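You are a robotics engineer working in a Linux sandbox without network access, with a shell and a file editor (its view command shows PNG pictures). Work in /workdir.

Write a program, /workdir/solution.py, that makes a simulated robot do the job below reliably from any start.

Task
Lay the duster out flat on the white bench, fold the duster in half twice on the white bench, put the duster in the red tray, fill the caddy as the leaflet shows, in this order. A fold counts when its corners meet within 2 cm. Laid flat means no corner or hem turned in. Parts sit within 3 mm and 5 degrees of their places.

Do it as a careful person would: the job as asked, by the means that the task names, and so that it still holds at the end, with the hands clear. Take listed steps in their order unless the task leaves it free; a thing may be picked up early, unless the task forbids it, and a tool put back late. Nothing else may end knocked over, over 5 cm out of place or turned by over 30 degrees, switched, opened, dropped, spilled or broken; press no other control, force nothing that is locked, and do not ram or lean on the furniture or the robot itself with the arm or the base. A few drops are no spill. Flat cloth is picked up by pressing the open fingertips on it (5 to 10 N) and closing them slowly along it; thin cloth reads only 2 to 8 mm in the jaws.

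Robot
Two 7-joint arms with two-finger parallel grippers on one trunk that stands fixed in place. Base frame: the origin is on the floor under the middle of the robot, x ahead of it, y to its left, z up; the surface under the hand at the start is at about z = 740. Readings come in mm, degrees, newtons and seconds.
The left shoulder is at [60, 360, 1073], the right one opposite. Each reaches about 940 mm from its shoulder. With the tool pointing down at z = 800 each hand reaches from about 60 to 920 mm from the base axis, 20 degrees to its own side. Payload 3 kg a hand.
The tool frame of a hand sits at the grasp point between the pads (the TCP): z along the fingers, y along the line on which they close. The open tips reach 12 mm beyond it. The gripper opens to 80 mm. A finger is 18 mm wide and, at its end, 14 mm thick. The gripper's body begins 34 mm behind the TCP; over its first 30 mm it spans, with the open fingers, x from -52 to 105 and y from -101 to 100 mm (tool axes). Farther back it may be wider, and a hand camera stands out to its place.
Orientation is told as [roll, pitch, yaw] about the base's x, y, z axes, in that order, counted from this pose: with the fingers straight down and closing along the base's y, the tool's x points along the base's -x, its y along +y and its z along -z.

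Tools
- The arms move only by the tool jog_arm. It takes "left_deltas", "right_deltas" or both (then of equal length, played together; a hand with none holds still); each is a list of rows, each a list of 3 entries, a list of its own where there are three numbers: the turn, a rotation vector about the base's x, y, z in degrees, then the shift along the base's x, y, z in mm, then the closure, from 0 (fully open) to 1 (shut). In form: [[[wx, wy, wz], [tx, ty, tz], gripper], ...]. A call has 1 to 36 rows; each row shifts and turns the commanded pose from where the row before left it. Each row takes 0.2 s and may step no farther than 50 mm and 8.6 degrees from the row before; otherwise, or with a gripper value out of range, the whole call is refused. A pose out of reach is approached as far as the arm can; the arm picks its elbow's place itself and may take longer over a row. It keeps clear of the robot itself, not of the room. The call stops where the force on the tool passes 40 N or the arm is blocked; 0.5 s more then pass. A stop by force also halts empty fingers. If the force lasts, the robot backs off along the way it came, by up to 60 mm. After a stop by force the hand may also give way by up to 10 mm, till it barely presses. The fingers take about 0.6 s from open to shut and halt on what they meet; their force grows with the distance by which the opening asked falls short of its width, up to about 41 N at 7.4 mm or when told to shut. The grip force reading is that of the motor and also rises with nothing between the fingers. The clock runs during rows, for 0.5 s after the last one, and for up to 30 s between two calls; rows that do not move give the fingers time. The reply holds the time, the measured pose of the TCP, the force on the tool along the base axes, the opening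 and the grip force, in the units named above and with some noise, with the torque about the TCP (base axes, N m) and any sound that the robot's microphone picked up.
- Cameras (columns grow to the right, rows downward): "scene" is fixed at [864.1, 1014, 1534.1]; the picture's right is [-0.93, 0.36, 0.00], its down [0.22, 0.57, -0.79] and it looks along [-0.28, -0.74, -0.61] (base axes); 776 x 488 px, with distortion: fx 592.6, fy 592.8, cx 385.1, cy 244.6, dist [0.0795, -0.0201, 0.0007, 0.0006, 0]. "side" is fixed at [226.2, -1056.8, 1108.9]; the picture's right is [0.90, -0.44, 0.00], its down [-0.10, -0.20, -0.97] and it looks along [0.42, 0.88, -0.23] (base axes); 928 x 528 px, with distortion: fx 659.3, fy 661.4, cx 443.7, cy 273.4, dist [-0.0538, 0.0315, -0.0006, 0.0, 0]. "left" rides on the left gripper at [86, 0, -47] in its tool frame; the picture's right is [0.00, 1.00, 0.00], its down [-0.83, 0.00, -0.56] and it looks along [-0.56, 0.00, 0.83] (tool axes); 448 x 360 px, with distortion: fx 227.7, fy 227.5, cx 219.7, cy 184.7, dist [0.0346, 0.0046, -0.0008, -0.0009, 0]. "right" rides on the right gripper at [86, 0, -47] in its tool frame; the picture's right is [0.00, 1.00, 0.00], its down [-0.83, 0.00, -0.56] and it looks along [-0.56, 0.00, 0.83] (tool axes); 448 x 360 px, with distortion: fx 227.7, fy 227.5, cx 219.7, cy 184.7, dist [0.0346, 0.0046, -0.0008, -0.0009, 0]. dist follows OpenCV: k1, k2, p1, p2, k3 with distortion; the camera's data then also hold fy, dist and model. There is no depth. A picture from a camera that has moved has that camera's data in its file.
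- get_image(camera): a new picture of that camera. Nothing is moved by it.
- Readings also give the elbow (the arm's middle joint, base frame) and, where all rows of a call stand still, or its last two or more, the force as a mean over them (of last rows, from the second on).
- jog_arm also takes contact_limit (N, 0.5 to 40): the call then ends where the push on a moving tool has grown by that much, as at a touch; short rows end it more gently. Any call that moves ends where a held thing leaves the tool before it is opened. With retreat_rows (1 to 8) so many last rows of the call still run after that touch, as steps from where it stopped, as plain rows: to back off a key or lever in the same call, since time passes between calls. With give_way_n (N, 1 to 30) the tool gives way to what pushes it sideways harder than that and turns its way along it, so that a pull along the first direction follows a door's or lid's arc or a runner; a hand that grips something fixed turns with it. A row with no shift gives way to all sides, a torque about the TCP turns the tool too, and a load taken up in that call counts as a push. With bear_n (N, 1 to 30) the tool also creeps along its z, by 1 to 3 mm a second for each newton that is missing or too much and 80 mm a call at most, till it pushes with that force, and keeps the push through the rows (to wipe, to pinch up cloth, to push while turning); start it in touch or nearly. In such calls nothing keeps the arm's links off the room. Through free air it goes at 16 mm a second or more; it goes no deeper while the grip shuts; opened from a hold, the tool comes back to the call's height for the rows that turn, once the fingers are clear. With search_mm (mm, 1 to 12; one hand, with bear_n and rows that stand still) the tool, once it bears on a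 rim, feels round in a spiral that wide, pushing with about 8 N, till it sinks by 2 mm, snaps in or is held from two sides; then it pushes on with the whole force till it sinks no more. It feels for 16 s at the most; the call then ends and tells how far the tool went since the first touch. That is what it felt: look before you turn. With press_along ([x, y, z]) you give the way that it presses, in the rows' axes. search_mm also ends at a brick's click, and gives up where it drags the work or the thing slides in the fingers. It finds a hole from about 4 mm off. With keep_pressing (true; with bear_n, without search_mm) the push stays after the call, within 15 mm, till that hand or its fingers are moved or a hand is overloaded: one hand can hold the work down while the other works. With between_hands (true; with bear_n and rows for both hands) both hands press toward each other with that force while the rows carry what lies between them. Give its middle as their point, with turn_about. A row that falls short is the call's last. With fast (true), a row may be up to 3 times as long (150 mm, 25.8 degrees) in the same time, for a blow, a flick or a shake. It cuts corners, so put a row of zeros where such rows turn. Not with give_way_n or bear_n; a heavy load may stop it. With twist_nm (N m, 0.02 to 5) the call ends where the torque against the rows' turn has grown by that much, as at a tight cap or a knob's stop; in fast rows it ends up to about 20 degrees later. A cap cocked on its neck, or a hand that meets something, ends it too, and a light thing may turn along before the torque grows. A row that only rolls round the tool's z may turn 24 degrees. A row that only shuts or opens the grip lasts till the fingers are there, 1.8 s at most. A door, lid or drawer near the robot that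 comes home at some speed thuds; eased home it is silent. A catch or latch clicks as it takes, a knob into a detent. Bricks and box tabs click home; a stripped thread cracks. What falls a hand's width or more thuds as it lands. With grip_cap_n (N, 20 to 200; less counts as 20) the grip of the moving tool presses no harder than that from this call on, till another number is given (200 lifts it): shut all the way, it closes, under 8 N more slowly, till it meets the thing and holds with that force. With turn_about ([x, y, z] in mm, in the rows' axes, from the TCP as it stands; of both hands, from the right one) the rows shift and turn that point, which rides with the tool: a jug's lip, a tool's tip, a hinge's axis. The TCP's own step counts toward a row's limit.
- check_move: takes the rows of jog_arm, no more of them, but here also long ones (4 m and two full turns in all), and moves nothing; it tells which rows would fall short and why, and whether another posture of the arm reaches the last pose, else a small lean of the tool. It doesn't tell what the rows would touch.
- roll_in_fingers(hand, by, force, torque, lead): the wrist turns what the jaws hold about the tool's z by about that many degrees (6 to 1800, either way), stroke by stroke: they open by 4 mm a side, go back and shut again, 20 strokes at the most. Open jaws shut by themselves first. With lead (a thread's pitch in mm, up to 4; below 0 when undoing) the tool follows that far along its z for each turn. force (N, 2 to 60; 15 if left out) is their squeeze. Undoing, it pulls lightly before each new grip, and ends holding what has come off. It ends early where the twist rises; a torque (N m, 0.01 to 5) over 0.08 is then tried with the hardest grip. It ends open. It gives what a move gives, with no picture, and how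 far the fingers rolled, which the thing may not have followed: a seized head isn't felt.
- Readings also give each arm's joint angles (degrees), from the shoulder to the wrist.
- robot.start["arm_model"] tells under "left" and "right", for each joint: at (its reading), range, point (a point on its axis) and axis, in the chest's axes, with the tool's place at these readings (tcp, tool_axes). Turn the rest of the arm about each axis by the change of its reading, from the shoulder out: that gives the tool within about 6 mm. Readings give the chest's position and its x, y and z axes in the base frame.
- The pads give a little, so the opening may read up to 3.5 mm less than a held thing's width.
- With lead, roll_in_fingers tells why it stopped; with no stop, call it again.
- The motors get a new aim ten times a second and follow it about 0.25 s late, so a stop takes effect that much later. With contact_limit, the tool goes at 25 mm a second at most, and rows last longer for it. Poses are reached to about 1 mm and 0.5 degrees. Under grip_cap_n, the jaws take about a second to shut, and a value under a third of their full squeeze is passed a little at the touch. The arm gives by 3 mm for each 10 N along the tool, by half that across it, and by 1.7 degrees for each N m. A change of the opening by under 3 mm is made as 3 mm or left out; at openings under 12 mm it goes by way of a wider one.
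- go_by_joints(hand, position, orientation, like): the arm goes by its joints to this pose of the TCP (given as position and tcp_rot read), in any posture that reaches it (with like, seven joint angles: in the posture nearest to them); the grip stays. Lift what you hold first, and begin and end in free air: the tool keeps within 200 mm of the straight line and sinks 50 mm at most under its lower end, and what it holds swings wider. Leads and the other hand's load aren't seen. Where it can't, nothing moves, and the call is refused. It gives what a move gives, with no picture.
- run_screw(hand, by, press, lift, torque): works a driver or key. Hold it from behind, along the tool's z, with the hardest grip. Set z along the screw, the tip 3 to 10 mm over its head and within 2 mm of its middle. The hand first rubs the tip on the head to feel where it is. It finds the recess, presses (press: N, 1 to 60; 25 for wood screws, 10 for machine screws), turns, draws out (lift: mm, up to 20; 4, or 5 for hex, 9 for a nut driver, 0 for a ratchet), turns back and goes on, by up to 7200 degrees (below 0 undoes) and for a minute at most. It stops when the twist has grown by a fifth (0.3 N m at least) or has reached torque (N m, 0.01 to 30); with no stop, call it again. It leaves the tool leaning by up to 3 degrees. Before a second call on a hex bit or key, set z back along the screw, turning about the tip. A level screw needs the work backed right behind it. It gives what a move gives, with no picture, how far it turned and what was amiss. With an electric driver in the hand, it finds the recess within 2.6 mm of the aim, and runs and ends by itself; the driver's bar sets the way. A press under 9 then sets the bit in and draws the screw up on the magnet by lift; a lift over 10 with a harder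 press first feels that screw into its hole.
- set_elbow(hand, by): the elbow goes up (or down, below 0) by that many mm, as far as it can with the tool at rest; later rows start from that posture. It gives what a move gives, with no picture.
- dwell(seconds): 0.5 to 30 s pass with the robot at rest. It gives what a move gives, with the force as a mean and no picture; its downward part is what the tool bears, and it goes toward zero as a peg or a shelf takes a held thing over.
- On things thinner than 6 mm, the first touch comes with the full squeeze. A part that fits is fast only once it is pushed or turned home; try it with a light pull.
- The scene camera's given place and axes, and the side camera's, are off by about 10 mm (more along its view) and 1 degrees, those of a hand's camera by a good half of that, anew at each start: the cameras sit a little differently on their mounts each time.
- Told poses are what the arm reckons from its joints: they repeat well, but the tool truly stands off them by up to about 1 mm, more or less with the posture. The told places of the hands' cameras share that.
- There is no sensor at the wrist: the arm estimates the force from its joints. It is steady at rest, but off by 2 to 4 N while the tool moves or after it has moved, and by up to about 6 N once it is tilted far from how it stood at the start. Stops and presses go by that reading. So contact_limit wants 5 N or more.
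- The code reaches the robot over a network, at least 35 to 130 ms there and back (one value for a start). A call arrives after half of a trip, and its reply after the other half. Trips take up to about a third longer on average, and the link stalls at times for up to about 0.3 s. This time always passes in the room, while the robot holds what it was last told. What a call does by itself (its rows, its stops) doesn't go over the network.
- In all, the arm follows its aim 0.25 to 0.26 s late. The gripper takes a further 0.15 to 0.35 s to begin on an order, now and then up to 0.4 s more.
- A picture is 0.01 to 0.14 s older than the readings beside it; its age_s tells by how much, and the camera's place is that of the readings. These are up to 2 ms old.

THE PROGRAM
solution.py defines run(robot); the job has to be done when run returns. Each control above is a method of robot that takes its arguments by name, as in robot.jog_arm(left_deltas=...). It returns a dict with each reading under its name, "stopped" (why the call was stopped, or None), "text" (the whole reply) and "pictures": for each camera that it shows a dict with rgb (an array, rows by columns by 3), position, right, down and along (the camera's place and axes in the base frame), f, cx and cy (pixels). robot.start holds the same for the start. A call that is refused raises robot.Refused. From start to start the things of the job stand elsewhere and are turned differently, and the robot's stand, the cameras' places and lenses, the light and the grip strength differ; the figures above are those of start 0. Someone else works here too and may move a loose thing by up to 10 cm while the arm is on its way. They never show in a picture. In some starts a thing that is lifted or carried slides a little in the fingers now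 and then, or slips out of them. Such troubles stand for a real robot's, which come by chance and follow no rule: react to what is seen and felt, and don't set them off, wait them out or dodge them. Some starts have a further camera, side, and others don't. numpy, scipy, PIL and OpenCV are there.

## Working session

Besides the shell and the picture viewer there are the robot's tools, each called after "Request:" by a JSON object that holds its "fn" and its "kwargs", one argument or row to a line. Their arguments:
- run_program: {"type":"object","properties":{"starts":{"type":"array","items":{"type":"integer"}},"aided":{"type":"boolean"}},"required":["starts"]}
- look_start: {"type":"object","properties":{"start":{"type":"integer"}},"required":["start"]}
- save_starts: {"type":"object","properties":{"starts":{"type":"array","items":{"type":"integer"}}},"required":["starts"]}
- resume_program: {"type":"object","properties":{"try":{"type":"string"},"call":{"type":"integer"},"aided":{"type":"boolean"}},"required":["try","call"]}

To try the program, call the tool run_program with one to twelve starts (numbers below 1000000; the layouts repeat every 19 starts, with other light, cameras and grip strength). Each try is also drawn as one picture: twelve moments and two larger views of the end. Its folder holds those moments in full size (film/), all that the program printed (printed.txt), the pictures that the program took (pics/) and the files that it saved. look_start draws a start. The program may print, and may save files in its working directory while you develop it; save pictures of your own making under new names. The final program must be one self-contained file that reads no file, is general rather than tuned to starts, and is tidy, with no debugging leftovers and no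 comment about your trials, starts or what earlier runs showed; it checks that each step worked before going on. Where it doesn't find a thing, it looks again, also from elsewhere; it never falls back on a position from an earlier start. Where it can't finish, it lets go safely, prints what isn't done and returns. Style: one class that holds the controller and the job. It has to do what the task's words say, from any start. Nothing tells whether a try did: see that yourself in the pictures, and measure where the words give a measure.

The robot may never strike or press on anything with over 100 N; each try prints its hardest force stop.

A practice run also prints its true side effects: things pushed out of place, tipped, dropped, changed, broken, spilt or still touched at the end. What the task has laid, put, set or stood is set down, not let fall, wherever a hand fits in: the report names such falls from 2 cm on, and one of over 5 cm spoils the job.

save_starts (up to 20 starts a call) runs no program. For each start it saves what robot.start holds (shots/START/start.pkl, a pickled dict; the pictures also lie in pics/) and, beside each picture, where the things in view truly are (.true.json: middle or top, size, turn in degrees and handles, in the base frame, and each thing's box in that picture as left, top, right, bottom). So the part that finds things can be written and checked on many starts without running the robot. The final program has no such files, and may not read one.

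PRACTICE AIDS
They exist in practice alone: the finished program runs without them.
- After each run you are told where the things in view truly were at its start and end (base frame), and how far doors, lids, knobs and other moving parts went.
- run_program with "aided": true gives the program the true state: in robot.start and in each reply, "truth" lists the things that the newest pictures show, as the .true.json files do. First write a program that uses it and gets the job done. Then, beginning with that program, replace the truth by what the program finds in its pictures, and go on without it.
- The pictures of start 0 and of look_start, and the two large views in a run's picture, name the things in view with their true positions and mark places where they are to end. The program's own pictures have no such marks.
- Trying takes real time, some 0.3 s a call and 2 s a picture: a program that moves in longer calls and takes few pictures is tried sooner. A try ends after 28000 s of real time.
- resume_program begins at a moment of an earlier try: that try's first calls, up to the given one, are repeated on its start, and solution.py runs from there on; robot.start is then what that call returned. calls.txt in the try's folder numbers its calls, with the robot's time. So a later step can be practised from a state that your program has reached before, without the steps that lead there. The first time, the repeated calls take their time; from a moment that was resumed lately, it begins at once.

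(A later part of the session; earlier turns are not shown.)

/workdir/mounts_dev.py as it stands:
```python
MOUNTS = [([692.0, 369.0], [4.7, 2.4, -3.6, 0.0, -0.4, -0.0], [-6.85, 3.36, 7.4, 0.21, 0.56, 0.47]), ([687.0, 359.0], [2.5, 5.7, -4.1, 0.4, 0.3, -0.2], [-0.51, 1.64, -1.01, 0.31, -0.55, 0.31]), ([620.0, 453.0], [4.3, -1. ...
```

View /workdir/v/a.png

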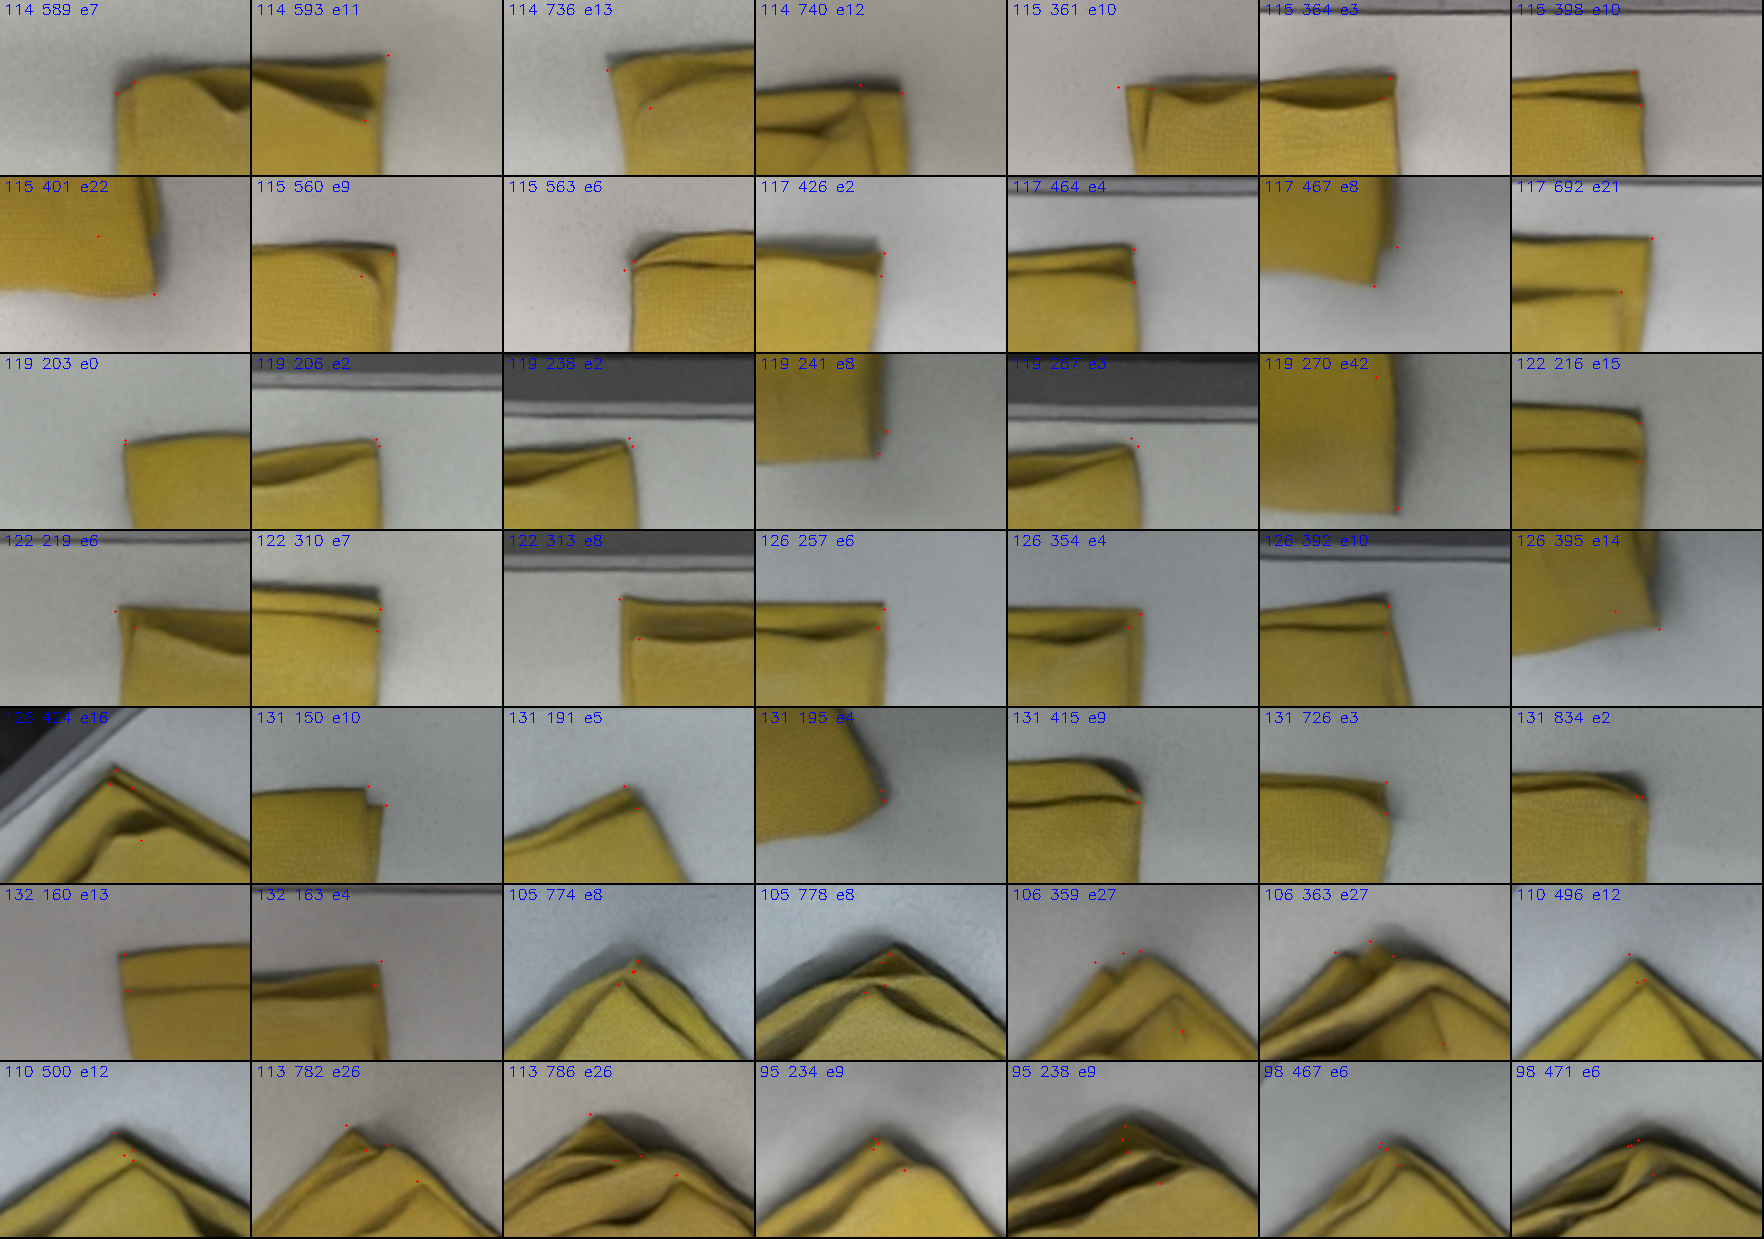

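```bash
cd /workdir && wc -l src/*.py && cat mk.sh && cat e26.py && cat dev.py
```

```text
  200 src/a_head.py
  136 src/b_motion.py
  212 src/c_see.py
  160 src/d_survey.py
  115 src/e_shape.py
  508 src/f_cloth.py
  238 src/g_caddy.py
   56 src/h_main.py
 1625 total
#!/bin/sh
cat src/[a-h]_*.py > core.py; cat core.py mounts_dev.py dev.py "$1" > solution.py; python3 -m py_compile solution.py

class Exp(Dev):
    def corners_now(j):
        return np.array(j.T['duster']['own_corners'], float)
    def error(j, folds):
        c = j.corners_now()[:, :2]; d = np.linalg.norm(c[:, None] - c, axis=2)
        return d.max() if folds == 2 else (d + 999 * np.eye(4)).min(1).max()
    def open_up(j, outline):
        j.scoop = float(j.rng.choice([0, 2]))
        return super().open_up(outline)
    def fold(j, folds, *plan):
        j.dips = float(j.rng.choice([0, 2])), float(j.rng.choice([3, 5]))
        return super().fold(folds, *plan)
    def laid(j, kind, start):
        if kind in ('pinched', 'placed'):
            j.last = kind
            j.picture('right')
            j.last = None
            j.note('STAGE', kind, j.corners_now().astype(int).tolist(), [j.place(h).round().astype(int).tolist() for h in HANDS], [j.width(h) for h in HANDS])
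    def slanted(j, corner, outs, tag):
        for out in outs:
            for hand in ('right', 'left'):
                pose = j.aim(at(corner, BENCH + 8), ray(out), 170, 40)
                way = {hand: [j.risen(hand, 900), (at(pose[0], 900), pose[1], 0.0), (pose[0],)]}
                if j.in_range(hand, *pose) and j.wound(hand, *pose) < 150 and j.clearance(*pose, 80, j.skins()) > 10 and j.reachable(way):
                    if hand == 'left': j.move({'right': [j.risen('right', 950), REST['right']]}, fast=True)
                    j.move(way, rest=1, fast=True); j.last = tag; j.picture(hand); j.last = None
                    j.note('slanted', tag, hand, out)
                    if hand == 'left': j.move({'left': [j.risen('left', 950), REST['left']]}, fast=True)
                    return
        j.note('slanted none', tag)
    def neat(j, outline, box, folds, level=0.0):
        seen = super().neat(outline, box, folds, level)
        if not folds: return seen
        e = j.error(folds); j.note('VERDICT', folds, level, seen, 'true %.0f' % e, 'fumbles', j.fumbles, j.corners_now().astype(int).tolist())
        if seen and folds == 2 and not level:
            j.slanted(box[np.argmax(box @ j.open_side)], (135, 180), 'slant2')
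        if seen and folds == 1:
            for corner in box[np.argsort(box @ j.open_side)[-2:]]:
                j.slanted(corner, (180,), 'slant1')
        return seen
    bad = rough = 0
    def hem_offset(j, hand, point, inward):
        o = super().hem_offset(hand, point, inward)
        j.bad = j.bad + 1 if abs(o) > 12 else 0
        if j.bad > 5 and j.now['time'] < 500: raise TimeUp('hem')
        return o
    def move(j, ways, step=45.0, rest=0, **options):
        ok = super().move(ways, step, rest, **options)
        if 'fast' in options:
            j.rough = j.rough + 1 if not ok else max(0, j.rough - 0.25)
            if j.rough > 3 and j.now['time'] < 300: raise TimeUp('fast')
        return ok
def run(robot):
    j = Exp(robot)
    guarded(j, 4500, j.work)


import time, pickle, json, traceback
class TimeUp(Exception): pass
class Spy:
    def __init__(s, robot): s.r = robot; s.start = robot.start; s.Refused = robot.Refused; s.truth = {}; s.n = 0; s.take(robot.start); s.t0 = time.time(); s.limit = 1e9
    def take(s, rep):
        for t in rep.get('truth', []) or []: s.truth[t['name'] + ('_top' if 'top' in t else '')] = t
        return rep
    def __getattr__(s, k):
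        def f(**kw):
            if time.time() - s.t0 > s.limit: raise TimeUp()
            s.n += 1
            return s.take(getattr(s.r, k)(**kw))
        return f
class Dev(Job):
    scoop, dips, sweep = 0.0, (0.0, 5.0), 66
    def adopt(j):
        j.robot.get_image(camera='scene'); T = j.T
        B = T['white bench_top']['top']; j.near_edge, j.right_edge = B[0] - 340, B[1] - 590
        j.things['tray'] = TRAY, np.array([min(j.near_edge + 557, 955), j.right_edge + 147, 0]); j.things['caddy'] = CADDY, j.true('caddy')
        j.tray_home = np.array([B[0] - 150, B[1] - 325, 0])
        for k in PARTS:
            if j.true(k) is not None: j.things[k] = UPRIGHT[k], j.true(k)
        key = min(MOUNTS, key=lambda m: gap(m[0], j.true('caddy')))
        j.mount = {h: np.array(m) for h, m in zip(HANDS, key[1:])}
        j.parking = j.things['tray'][1].copy()
        j.zone = np.array([min(max(j.near_edge + 185, 520), min(j.near_edge + 557, 955) - 318), np.clip(j.skins('tray')[:, 1].min() - 285, j.right_edge + 330, -220), 0])
    last = None
    def laid(self, kind, ends): pass
    def __init__(self, robot):
        self.t0 = time.time(); self.shots = []
        super().__init__(Spy(robot)); self.T = self.robot.truth
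        self.rng = np.random.default_rng(int(self.place('left').sum() * 10 + self.place('right').sum() * 7))
    def note(self, *a):
        if a:
            with open('log.txt', 'a') as f: print('[%3d %5.1f|%4.0f]' % (self.robot.n, self.now['time'], time.time() - self.t0), *a, file=f)
    def picture(self, cam):
        w = super().picture(cam); v = {k: x for k, x in w.items() if k not in ('soft', 'tones')}
        v['truth'] = json.loads(json.dumps(self.T)); v['n'] = self.robot.n; v['mount'] = self.mount[cam].copy()
        v['last'] = self.last; v['tcp'] = self.place(cam); v['turn'] = self.turn(cam); v['width'] = self.width(cam)
        with open('views.pkl', 'ab') as f: pickle.dump(v, f)
        return w
    def true(self, name):
        for k, t in self.T.items():
            if k.split()[-1] == name: return np.r_[t['centre'][:2], t.get('yaw', 0)]
    def probe(self, a=None, b=None, c=None):
        if not self.T: return ''
        if isinstance(a, str) and a == 'pocket': return 'pocket err %s' % (posed(at(POCKETS[b], 0), c) - posed(at(POCKETS[b], 0), self.true('caddy')))[:2].round(1)
        if isinstance(a, str) and a == 'hem':
            q = np.array(self.T['duster']['own_corners'], float); q = q[np.argsort(np.linalg.norm((q - b)[:, :2], axis=1))[:2]]
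            return 'eff %s' % [((at(b, 0) - at(p, 0)) @ np.column_stack([np.cross(UP, c), c])).round(1).tolist() for p in q if gap(p, b) < 70]
        if isinstance(a, str):
            if self.true(a) is None: return ''
            e = b - self.true(a); e[2] = wrap(e[2], 90 if a == 'tray' else 180); return 'err %s' % e.round(1)
        c = np.array(self.T['duster']['own_corners'], float)
        if a is None: return 'spread %.0f %s' % (max(np.linalg.norm(p - q) for p in c for q in c), (c - c.mean(0)).round().astype(int).tolist())
        k = np.argsort(c @ a); c = c[k]
        return [((p - q if p[2] > q[2] else q - p) @ np.column_stack([np.cross(a, UP), a, UP])).round().tolist() for p, q in (c[:2], c[2:])]
    def see_duster(self, *a, **k):
        o = super().see_duster(*a, **k); d = self.T.get('duster')
        if d: self.note('TRUE', np.array(d['own_corners'], int).tolist(), 'top', d['top_z'], 'open', d['lies_open'])
        self.vary()
        return o
    def vary(self): pass
    def survey(self):
        heap = super().survey()
        if self.T:
            B = self.T['white bench_top']['top']
            self.note('SURVEY edges', round(self.near_edge - B[0] + 340), round(self.right_edge - B[1] + 590), {k: (p - self.true(k))[:2].round(1).tolist() for k, (_, p) in self.things.items() if k != 'leaflet' and self.true(k) is not None})
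        return heap
def guarded(j, limit, f):
    j.robot.limit = limit
    try: f()
    except (GiveUp, TimeUp) as e: j.note('END', repr(e))
    except Exception: j.note('CRASH', traceback.format_exc())
    else: j.note('END ok')
```

```bash
cd /workdir && cat src/a_head.py src/b_motion.py
```

```text
import math
from itertools import permutations, product, zip_longest

import cv2
import numpy as np
from scipy.optimize import least_squares
from scipy.spatial import cKDTree
from scipy.spatial.transform import Rotation

HANDS = ('left', 'right')
UP = np.array([0.0, 0.0, 1.0])
AHEAD = np.array([1.0, 0.0, 0.0])
ACROSS = np.array([0.0, 1.0, 0.0])
STILL = np.zeros(3)
FINGERS_DOWN = np.diag([-1.0, 1.0, -1.0])
SHOULDER = {'left': np.array([60.0, 360.0, 1073.0]), 'right': np.array([60.0, -360.0, 1073.0])}
MID_YAW = {'left': -45.0, 'right': 45.0}
CAMERA = np.array([86.0, 0.0, -47.0])
HAND_BOXES = [((-21, -102, -125), (21, 102, -34)), ((-53, -18, -110), (-21, 18, -46)),
              ((21, -17, -110), (110, 17, -49)), ((-70, -70, -230), (47, 70, -108))]
PADS = np.array([[-46.0, 43.5, 90.5], [46.0, 43.5, 90.5]])
CLEAR_ROWS = 245
BENCH = 740.0
TOUCH = BENCH + 14.0
BENCH_DEPTH = 680.0
BENCH_WIDTH = 1180.0
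SIDE = 333.0
SIZES = [(SIDE, SIDE), (SIDE, 165.0), (165.0, 165.0)]
VIEWS = [(470.0, 2.0), (380.0, 5.0), (310.0, 9.0)]
ONE_LAYER = 2.78
TWO_LAYERS = 3.0
ARCS = [((0.1, 40), (0.3, 64), (0.6, 64), (0.86, 42), (0.97, 22), (1, 14)),
        ((0.12, 55), (0.32, 102), (0.5, 116), (0.68, 102), (0.86, 58), (0.97, 26), (1, 14))]
FLOOR = 4.0
RIM = 34.0


def unit(v):
    v = np.asarray(v, float)
    return v / (np.linalg.norm(v, axis=-1, keepdims=True) + 1e-12)


def at(p, z):
    return np.array([p[0], p[1], z], float)


def gap(a, b):
    return math.hypot(a[0] - b[0], a[1] - b[1])


def heading(v):
    return math.degrees(math.atan2(v[1], v[0]))


def ray(degrees):
    return np.array([math.cos(math.radians(degrees)), math.sin(math.radians(degrees)), 0.0])


def wrap(degrees, period=360.0):
    return (degrees + period / 2) % period - period / 2


def spin(vector):
    return Rotation.from_rotvec(np.array(vector, float), degrees=True).as_matrix()


def facing(out, lean=0.0):
    """Fingers down, the camera on the side `out`, the hand leaning that way by `lean`."""
    return tipped(spin((heading(out) - 180) * UP) @ FINGERS_DOWN, at(out, 0), lean)


def tipped(turn, way, degrees):
    """The hand's turn with its body leaning toward `way`."""
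    return spin(np.cross(UP, unit(way)) * degrees) @ turn


def posed(points, pose):
    """Points of a thing that stands on the bench at pose (x, y, yaw)."""
    return points @ spin(pose[2] * UP).T + at(pose, BENCH)


def evenly(points, spacing):
    """Evenly spaced points, counter-clockwise, along a closed line in the plane."""
    if cv2.contourArea(points.astype(np.float32), True) < 0:
        points = points[::-1]
    closed = np.vstack([points, points[:1]])
    run = np.r_[0, np.cumsum(np.linalg.norm(np.diff(closed, axis=0), axis=1))]
    marks = np.arange(spacing / 2, run[-1], spacing)
    return np.column_stack([np.interp(marks, run, closed[:, 0]), np.interp(marks, run, closed[:, 1]), np.zeros(len(marks))])


def tiers(top, *stack):
    """A thing made of tiers (height reached, length, breadth or 0 if round, tone) with the tone of its top.

    A tone is brightness, redness and yellowness against the bench. The result holds points that span the
    thing's hull, points that cover its skin, and marks: place, normal, tone and the area that each stands for."""
    hull, skin, marks, floor = [], [], [], 0.0
    for height, length, breadth, tone in stack:
        half = np.array([length, breadth or length, 0]) / 2
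        if breadth:
            rim = [half * (x, y, 0) for x, y in ((1, 1), (-1, 1), (-1, -1), (1, -1))]
            faces = [(half * (ray(a) + ray(a + 90) * s), ray(a), abs(half @ ray(a + 90)) * 2 / 3) for a in range(0, 360, 90) for s in (-0.6, 0, 0.6)]
        else:
            rim = [half * ray(a) for a in range(0, 360, 15)]
            faces = [(half * ray(a), ray(a), length * math.pi / 12) for a in range(0, 360, 30)]
        hull += [p + z * UP for p in rim for z in (floor, height)]
        count = max(1, round((height - floor) / 16))
        around = np.vstack([evenly(np.array(rim)[:, :2], 7 + length / 20), rim if breadth else rim[:1]])
        skin += [around + z * UP for z in np.linspace(height, floor, count, endpoint=False)]
        for z in floor + (np.arange(count) + 0.5) * (height - floor) / count:
            marks += [np.r_[p + z * UP, normal, tone, width * (height - floor) / count] for p, normal, width in faces]
        floor = height
    if length > 100:
        spots = [STILL] + [(x, y, 0) for x in np.linspace(-0.92, 0.92, 7) for y in (-0.88, 0, 0.88)]
    else:
        spots = [STILL] + [ray(a) * 0.55 for a in range(0, 360, 60)]
    lid = [np.r_[half * p + floor * UP, UP, top, 4 * half[0] * half[1] / len(spots)] for p in spots]
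    skin += [around * share + floor * UP for share in ((0.25, 0.5, 0.75) if length > 100 else (0.4,))]
    return {'hull': np.array(hull), 'skin': np.vstack(skin), 'marks': np.array(lid + marks), 'height': floor,
            'round': not stack[0][2], 'girth': stack[0][1], 'neck': length, 'hold': floor - (7 if stack[0][1] - length > 10 else 11)}


def stance(thing, tip=STILL, seated=False):
    """The thing turned by `tip` and set on the bench or in its pocket, ringed by marks that must not look like it."""
    turn = spin(tip)
    hull, marks = thing['hull'] @ turn.T, thing['marks'].copy()
    origin = -at((hull.max(0) + hull.min(0)) / 2, hull[:, 2].min() - FLOOR * seated)
    hull += origin
    marks[:, :3], marks[:, 3:6] = marks[:, :3] @ turn.T + origin, marks[:, 3:6] @ turn.T
    lit = np.maximum(marks[:, 5], 0) - thing['marks'][:, 5]
    marks[:, 6] += 0.5 * lit
    marks[:, 7:9] *= 1 + 0.3 * lit[:, None]
    marks = marks[marks[:, 2] >= RIM * seated]
    colour = np.hypot(marks[:, 7], marks[:, 8])
    tone = marks[np.argmax(colour + 0.1 * (marks[:, 5] > 0.7)), 6:9]
    outline = cv2.convexHull(hull[:, :2].astype(np.float32))[:, 0]
    outline = evenly(outline, cv2.arcLength(outline, True) / 20)
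    outward = np.cross(unit(np.roll(outline, -1, 0) - np.roll(outline, 1, 0)), UP)
    ring = [np.r_[at(p + out * 9, hull[:, 2].max()), out, tone, -1] for p, out in zip(outline, outward)]
    upright = not np.any(tip)
    key = marks[np.hypot(marks[:, 0], marks[:, 1]) < 25]
    return dict(thing, hull=hull, skin=thing['skin'] @ turn.T + origin, marks=np.vstack([marks] + ring * (not seated)),
                key=key[::1 + len(key) // 14], turn=turn, origin=origin, upright=upright,
                yaws=[0] if upright and thing['round'] else range(0, 180 if upright else 360, 15))


def leaflet():
    """The leaflet's leaning face about the orange disc in its plan view, with points that fill its bulk."""
    dark, paper, orange = (-1.3, 0, 0), (-0.05, 0.01, 0.02), (-0.6, 0.25, 0.22)
    spots = [(0, 35, orange), (-10, 35, orange), (10, 35, orange), (-214, 60, orange), (-57, 35, (-1.0, 0.22, 0.11)), (-228, 85, (-1.0, -0.08, -0.2))]
    spots += [(u, z, dark) for u, z in ((-75, 58), (-30, 58), (35, 58), (75, 58), (-75, 20), (75, 20), (-40, 99), (43, 99), (-160, 33))]
    spots += [(u, z, paper) for u, z in ((-95, 25), (-95, 90), (94, 25), (94, 90), (-40, 7), (50, 7), (-270, 15), (-125, 100))]
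    marks = np.array([np.r_[u, 0.54 * z, z, 0, -0.88, 0.47, tone, 1] for u, z, tone in spots])
    face = [(u, 0.54 * z, z) for u in np.linspace(-312, 108, 22) for z in np.linspace(0, 265, 16)]
    prop = [(u, y, z) for u in (-312, 108) for y in np.linspace(0, 193, 9) for z in np.linspace(0, 265, 9) if y > 0.54 * z]
    return {'marks': marks, 'key': marks[:1], 'skin': np.array(face + prop), 'yaws': range(-120, -59, 5)}


REST = {'left': (np.array([420.0, 230.0, 1080.0]), facing(ACROSS)), 'right': (np.array([430.0, -450.0, 1080.0]), facing(-ACROSS))}
TRAY = stance(tiers((-0.5, 0.31, 0.16), (24, 243, 243, (-0.9, 0.33, 0.17))))
TRAY_WALLS = TRAY['skin'][np.abs(TRAY['skin'][:, :2]).max(1) > 115]
CADDY = stance(tiers((-0.95, 0, -0.015), (34, 210, 128, (-1.5, 0, 0))))
LEAFLET = leaflet()
PARTS = {
    'loupe': tiers((-0.22, -0.048, -0.065), (40, 29, 0, (-0.55, 0, 0)), (58, 30, 0, (-1.25, 0, 0))),
    'can': tiers((-0.9, 0, 0), (64, 34, 0, (-1.05, -0.14, 0.04)), (76, 34, 0, (-0.9, -0.06, 0.02)),
                 (88, 34, 0, (-1.15, -0.16, 0.04)), (108, 30, 0, (-1.3, 0, 0))),
    'tube': tiers((0.2, 0, 0.01), (65, 26, 0, (-0.38, 0, 0.01)), (82, 26, 0, (-0.75, 0, 0)), (102, 27, 0, (-0.32, 0, 0.01))),
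    'bottle': tiers((0.19, 0, 0.01), (82, 40, 0, (-0.9, -0.06, -0.16)), (105, 22, 0, (-0.4, 0, 0))),
    'pot': tiers((-0.24, 0.24, 0.24), (20, 44, 0, (-0.9, 0.2, 0.18)), (38, 44, 0, (-0.82, 0.1, 0.1)), (60, 45, 0, (-0.72, 0.26, 0.24))),
    'block': tiers((-0.68, 0.27, 0.15), (65, 44, 20, (-1.1, 0.24, 0.125))),
    'brush': tiers((-0.2, 0.08, 0.19), (66, 30, 16, (-0.72, 0.075, 0.23)), (82, 27, 10, (-0.75, 0.09, 0.24))),
}
POCKETS = {'loupe': (79.2, 34), 'can': (27.5, 34), 'tube': (-22.5, 34), 'bottle': (-76, 34),
           'brush': (70, -34), 'pot': (0, -33.5), 'block': (-70, -34)}
UPRIGHT = {name: stance(part) for name, part in PARTS.items()}
LYING = {name: [stance(part, tip) for tip in [(0, 90, 0), (90, 0, 0)][:2 - part['round']]] for name, part in PARTS.items()}
SEATED = {name: stance(part, seated=True) for name, part in PARTS.items()}


class GiveUp(Exception):
    pass


class Job:
    def __init__(self, robot):
        self.robot = robot
        self.now = robot.start
        self.closure = {h: 0.0 if self.width(h) > 70 else 1 - self.width(h) / 80 for h in HANDS}
        self.mount = {h: np.zeros(6) for h in HANDS}
        self.things = {}
        self.misses = dict.fromkeys(PARTS, 0)
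        self.near_edge = self.right_edge = self.zone = self.parking = self.tray_home = self.view = None
        self.last_hold, self.open_side, self.widest, self.moves_left = None, None, 0.0, 120
        self.draws = self.stale = self.fumbles = self.bite = 0
        self.luck = np.random.default_rng(0)

    def note(self, *words):
        pass


    # ---------------------------------------------------------------- motion

    def place(self, hand):
        return np.array(self.now[hand + '_position'], float)

    def turn(self, hand):
        return Rotation.from_euler('xyz', self.now[hand + '_tcp_rot'], degrees=True).as_matrix() @ FINGERS_DOWN

    def width(self, hand):
        return float(self.now[hand + '_grip_width'])

    def load(self, hand):
        return float(self.now[hand + '_wrist_force'][2])

    def holds(self, hand):
        return self.closure[hand] > 0.99 and self.width(hand) > 0.8

    @staticmethod
    def split(hand, place, turn):
        """Tilt and yaw of a pose, the yaw counted so that the wrist never winds past its ends."""
        axis = np.cross(-UP, turn[:, 2])
        tilt = unit(axis) * math.degrees(math.atan2(np.linalg.norm(axis), -turn[2, 2]))
        middle = heading(place - SHOULDER[hand]) + MID_YAW[hand]
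        return tilt, middle + wrap(heading(-(spin(-tilt) @ turn)[:, 0]) - middle)

    def wound(self, hand, place, turn):
        """How many degrees the wrist stands from the middle of its range at this pose."""
        return abs(self.split(hand, place, turn)[1] - heading(place - SHOULDER[hand]) - MID_YAW[hand])

    def rows(self, ways, step, swing=8.3, brisk=False):
        """Rows along straight legs through (place, turn, closure) marks; None keeps a value. Brisk rows are twice as long where high up."""
        ways = {h: w if isinstance(w, list) else [w] for h, w in ways.items()}
        last = {h: (self.place(h), self.turn(h), self.closure[h]) for h in ways}
        rows = {h: [] for h in ways}
        for marks in zip_longest(*ways.values(), fillvalue=()):
            legs, count = {}, 0
            for hand, mark in zip(ways, marks):
                start = last[hand]
                end = tuple(s if m is None else m for m, s in zip(mark + (None,) * 3, start))
                (tilt0, yaw0), (tilt1, yaw1) = self.split(hand, *start[:2]), self.split(hand, *end[:2])
                legs[hand] = (start, end, tilt0, yaw0, tilt1, yaw1)
                angle = math.hypot(np.linalg.norm(tilt1 - tilt0) + 0.3 * abs(yaw1 - yaw0), yaw1 - yaw0)
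                size = max(np.linalg.norm(end[0] - start[0]) / step, angle / swing, abs(end[2] - start[2]))
                count = max(count, math.ceil(size / (1 + (brisk and min(start[0][2], end[0][2]) > 870)) - 0.004))
            for hand, (start, end, tilt0, yaw0, tilt1, yaw1) in legs.items():
                before = start[1]
                for share in np.linspace(0, 1, count + 1)[1:]:
                    turn = spin(tilt0 + (tilt1 - tilt0) * share) @ spin((yaw0 + (yaw1 - yaw0) * share) * UP) @ FINGERS_DOWN
                    rows[hand].append([Rotation.from_matrix(turn @ before.T).as_rotvec(degrees=True).tolist(),
                                       ((end[0] - start[0]) / count).tolist(),
                                       float(start[2] + (end[2] - start[2]) * share)])
                    before = turn
                last[hand] = end
        return rows, last

    def jog(self, rows, **options):
        """Plays rows; tells whether they ran to their end."""
        for first in range(0, len(next(iter(rows.values()))), 36):
            part = {h: r[first:first + 36] for h, r in rows.items()}
            self.now = self.robot.jog_arm(**{h + '_deltas': r for h, r in part.items()}, **options)
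            for hand, played in part.items():
                self.closure[hand] = played[-1][2]
            if self.now['stopped']:
                self.note('STOP', self.now['stopped'][:90], self.place(hand).round(), self.now[hand + '_wrist_force'])
                return False
        return True

    def move(self, ways, step=45.0, rest=0, **options):
        """Moves the hands together through their marks; tells whether they all arrived."""
        rows, goal = self.rows(ways, step, brisk='fast' in options)
        for hand in rows:
            rows[hand] += [[[0, 0, 0], [0, 0, 0], float(goal[hand][2])]] * rest
        if not self.jog(rows, **options):
            return False
        arrived = all(np.linalg.norm(self.place(h) - goal[h][0]) < 9 and
                      Rotation.from_matrix(self.turn(h) @ goal[h][1].T).magnitude() < 0.06 for h in rows)
        self.note(*(() if arrived else ('SHORT', {h: (self.place(h).round().tolist(), goal[h][0].round().tolist()) for h in rows}, [t[t.find('row'):][:150] for t in self.now['text'].split('\n') if 'out of reach' in t])))
        return arrived

    def reachable(self, ways):
        rows = self.rows(ways, 300.0, 50.0)[0]
        try:
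            text = self.robot.check_move(**{h + '_deltas': r[:36] for h, r in rows.items()})['text']
        except self.robot.Refused:
            return False
        self.note(*(('NOREACH', text[:170]) if 'fall short' in text else ()))
        return 'fall short' not in text

    def shift(self, steps, **options):
        return self.move({h: (self.place(h) + s,) for h, s in steps.items()}, **options)

    def jaws(self, widths, count=1, **options):
        return self.jog({h: [[[0, 0, 0], [0, 0, 0], 1 - w / 80]] * count for h, w in widths.items()}, **options)

    def risen(self, hand, level):
        """The mark over the hand at this level or higher; on the way up, an arm that is folded tight opens a little."""
        place = self.place(hand)
        out = at(place - 207 * self.turn(hand)[:, 2] - SHOULDER[hand], 0)
        return (place if place[2] > level - 3 else at(place, level) + unit(out) * max(0.0, 278 - np.linalg.norm(out)),)

    def unwind(self, hand):
        """Brings an arm whose elbow or wrist has wandered off back to its plain posture, at its resting place."""
        joints = self.now[hand + '_joint angles']
        if max(abs(joints[2]), abs(joints[4])) < 50 and joints[3] < 172:
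            return
        place, turn = REST[hand]
        self.note(hand, 'joints', np.round(joints).tolist())
        side = 1 if hand == 'right' else -1
        bearing, yaw = heading(place - SHOULDER[hand]), self.split(hand, place, turn)[1]
        self.move({hand: self.risen(hand, 1080)})
        try:
            self.now = self.robot.go_by_joints(hand=hand, position=place.tolist(),
                                               orientation=Rotation.from_matrix(turn @ FINGERS_DOWN).as_euler('xyz', degrees=True).tolist(),
                                               like=[side * bearing, -20, 0, 135, 0, 65, side * (bearing - yaw)])
        except self.robot.Refused:
            self.move({hand: REST[hand]})
        self.note(hand, 'unwound', np.round(self.now[hand + '_joint angles']).tolist())

    def skins(self, *left_out):
        return np.vstack([posed(thing['skin'], pose) for name, (thing, pose) in self.things.items() if name not in left_out])

    @staticmethod
    def clearance(place, turn, opening, points, fingers=1.0):
        """The least distance between a hand at this pose and these points or the bench; the fingers' is weighted."""
        jaw = opening / 2
        boxes = HAND_BOXES + [((-9, -jaw - 15, -12), (9, jaw + 15, 12)), ((-11, -jaw - 25, -34), (11, jaw + 25, -12))]
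        local = (points - place) @ turn
        local = local[np.abs(local).max(1) < 300]
        least = min(weight * np.linalg.norm(np.maximum(0, np.maximum(low - local, local - high)), axis=1).min(initial=100)
                    for (low, high), weight in zip(boxes, (1, 1, 1, 1, fingers, fingers)))
        return min(least, min(place[2] + np.minimum(low * turn[2], high * turn[2]).sum() for low, high in HAND_BOXES) - BENCH + 10)

    @staticmethod
    def in_range(hand, place, turn):
        return 260 < np.linalg.norm((place - 207 * turn[:, 2] - SHOULDER[hand])[:2]) < 786
```

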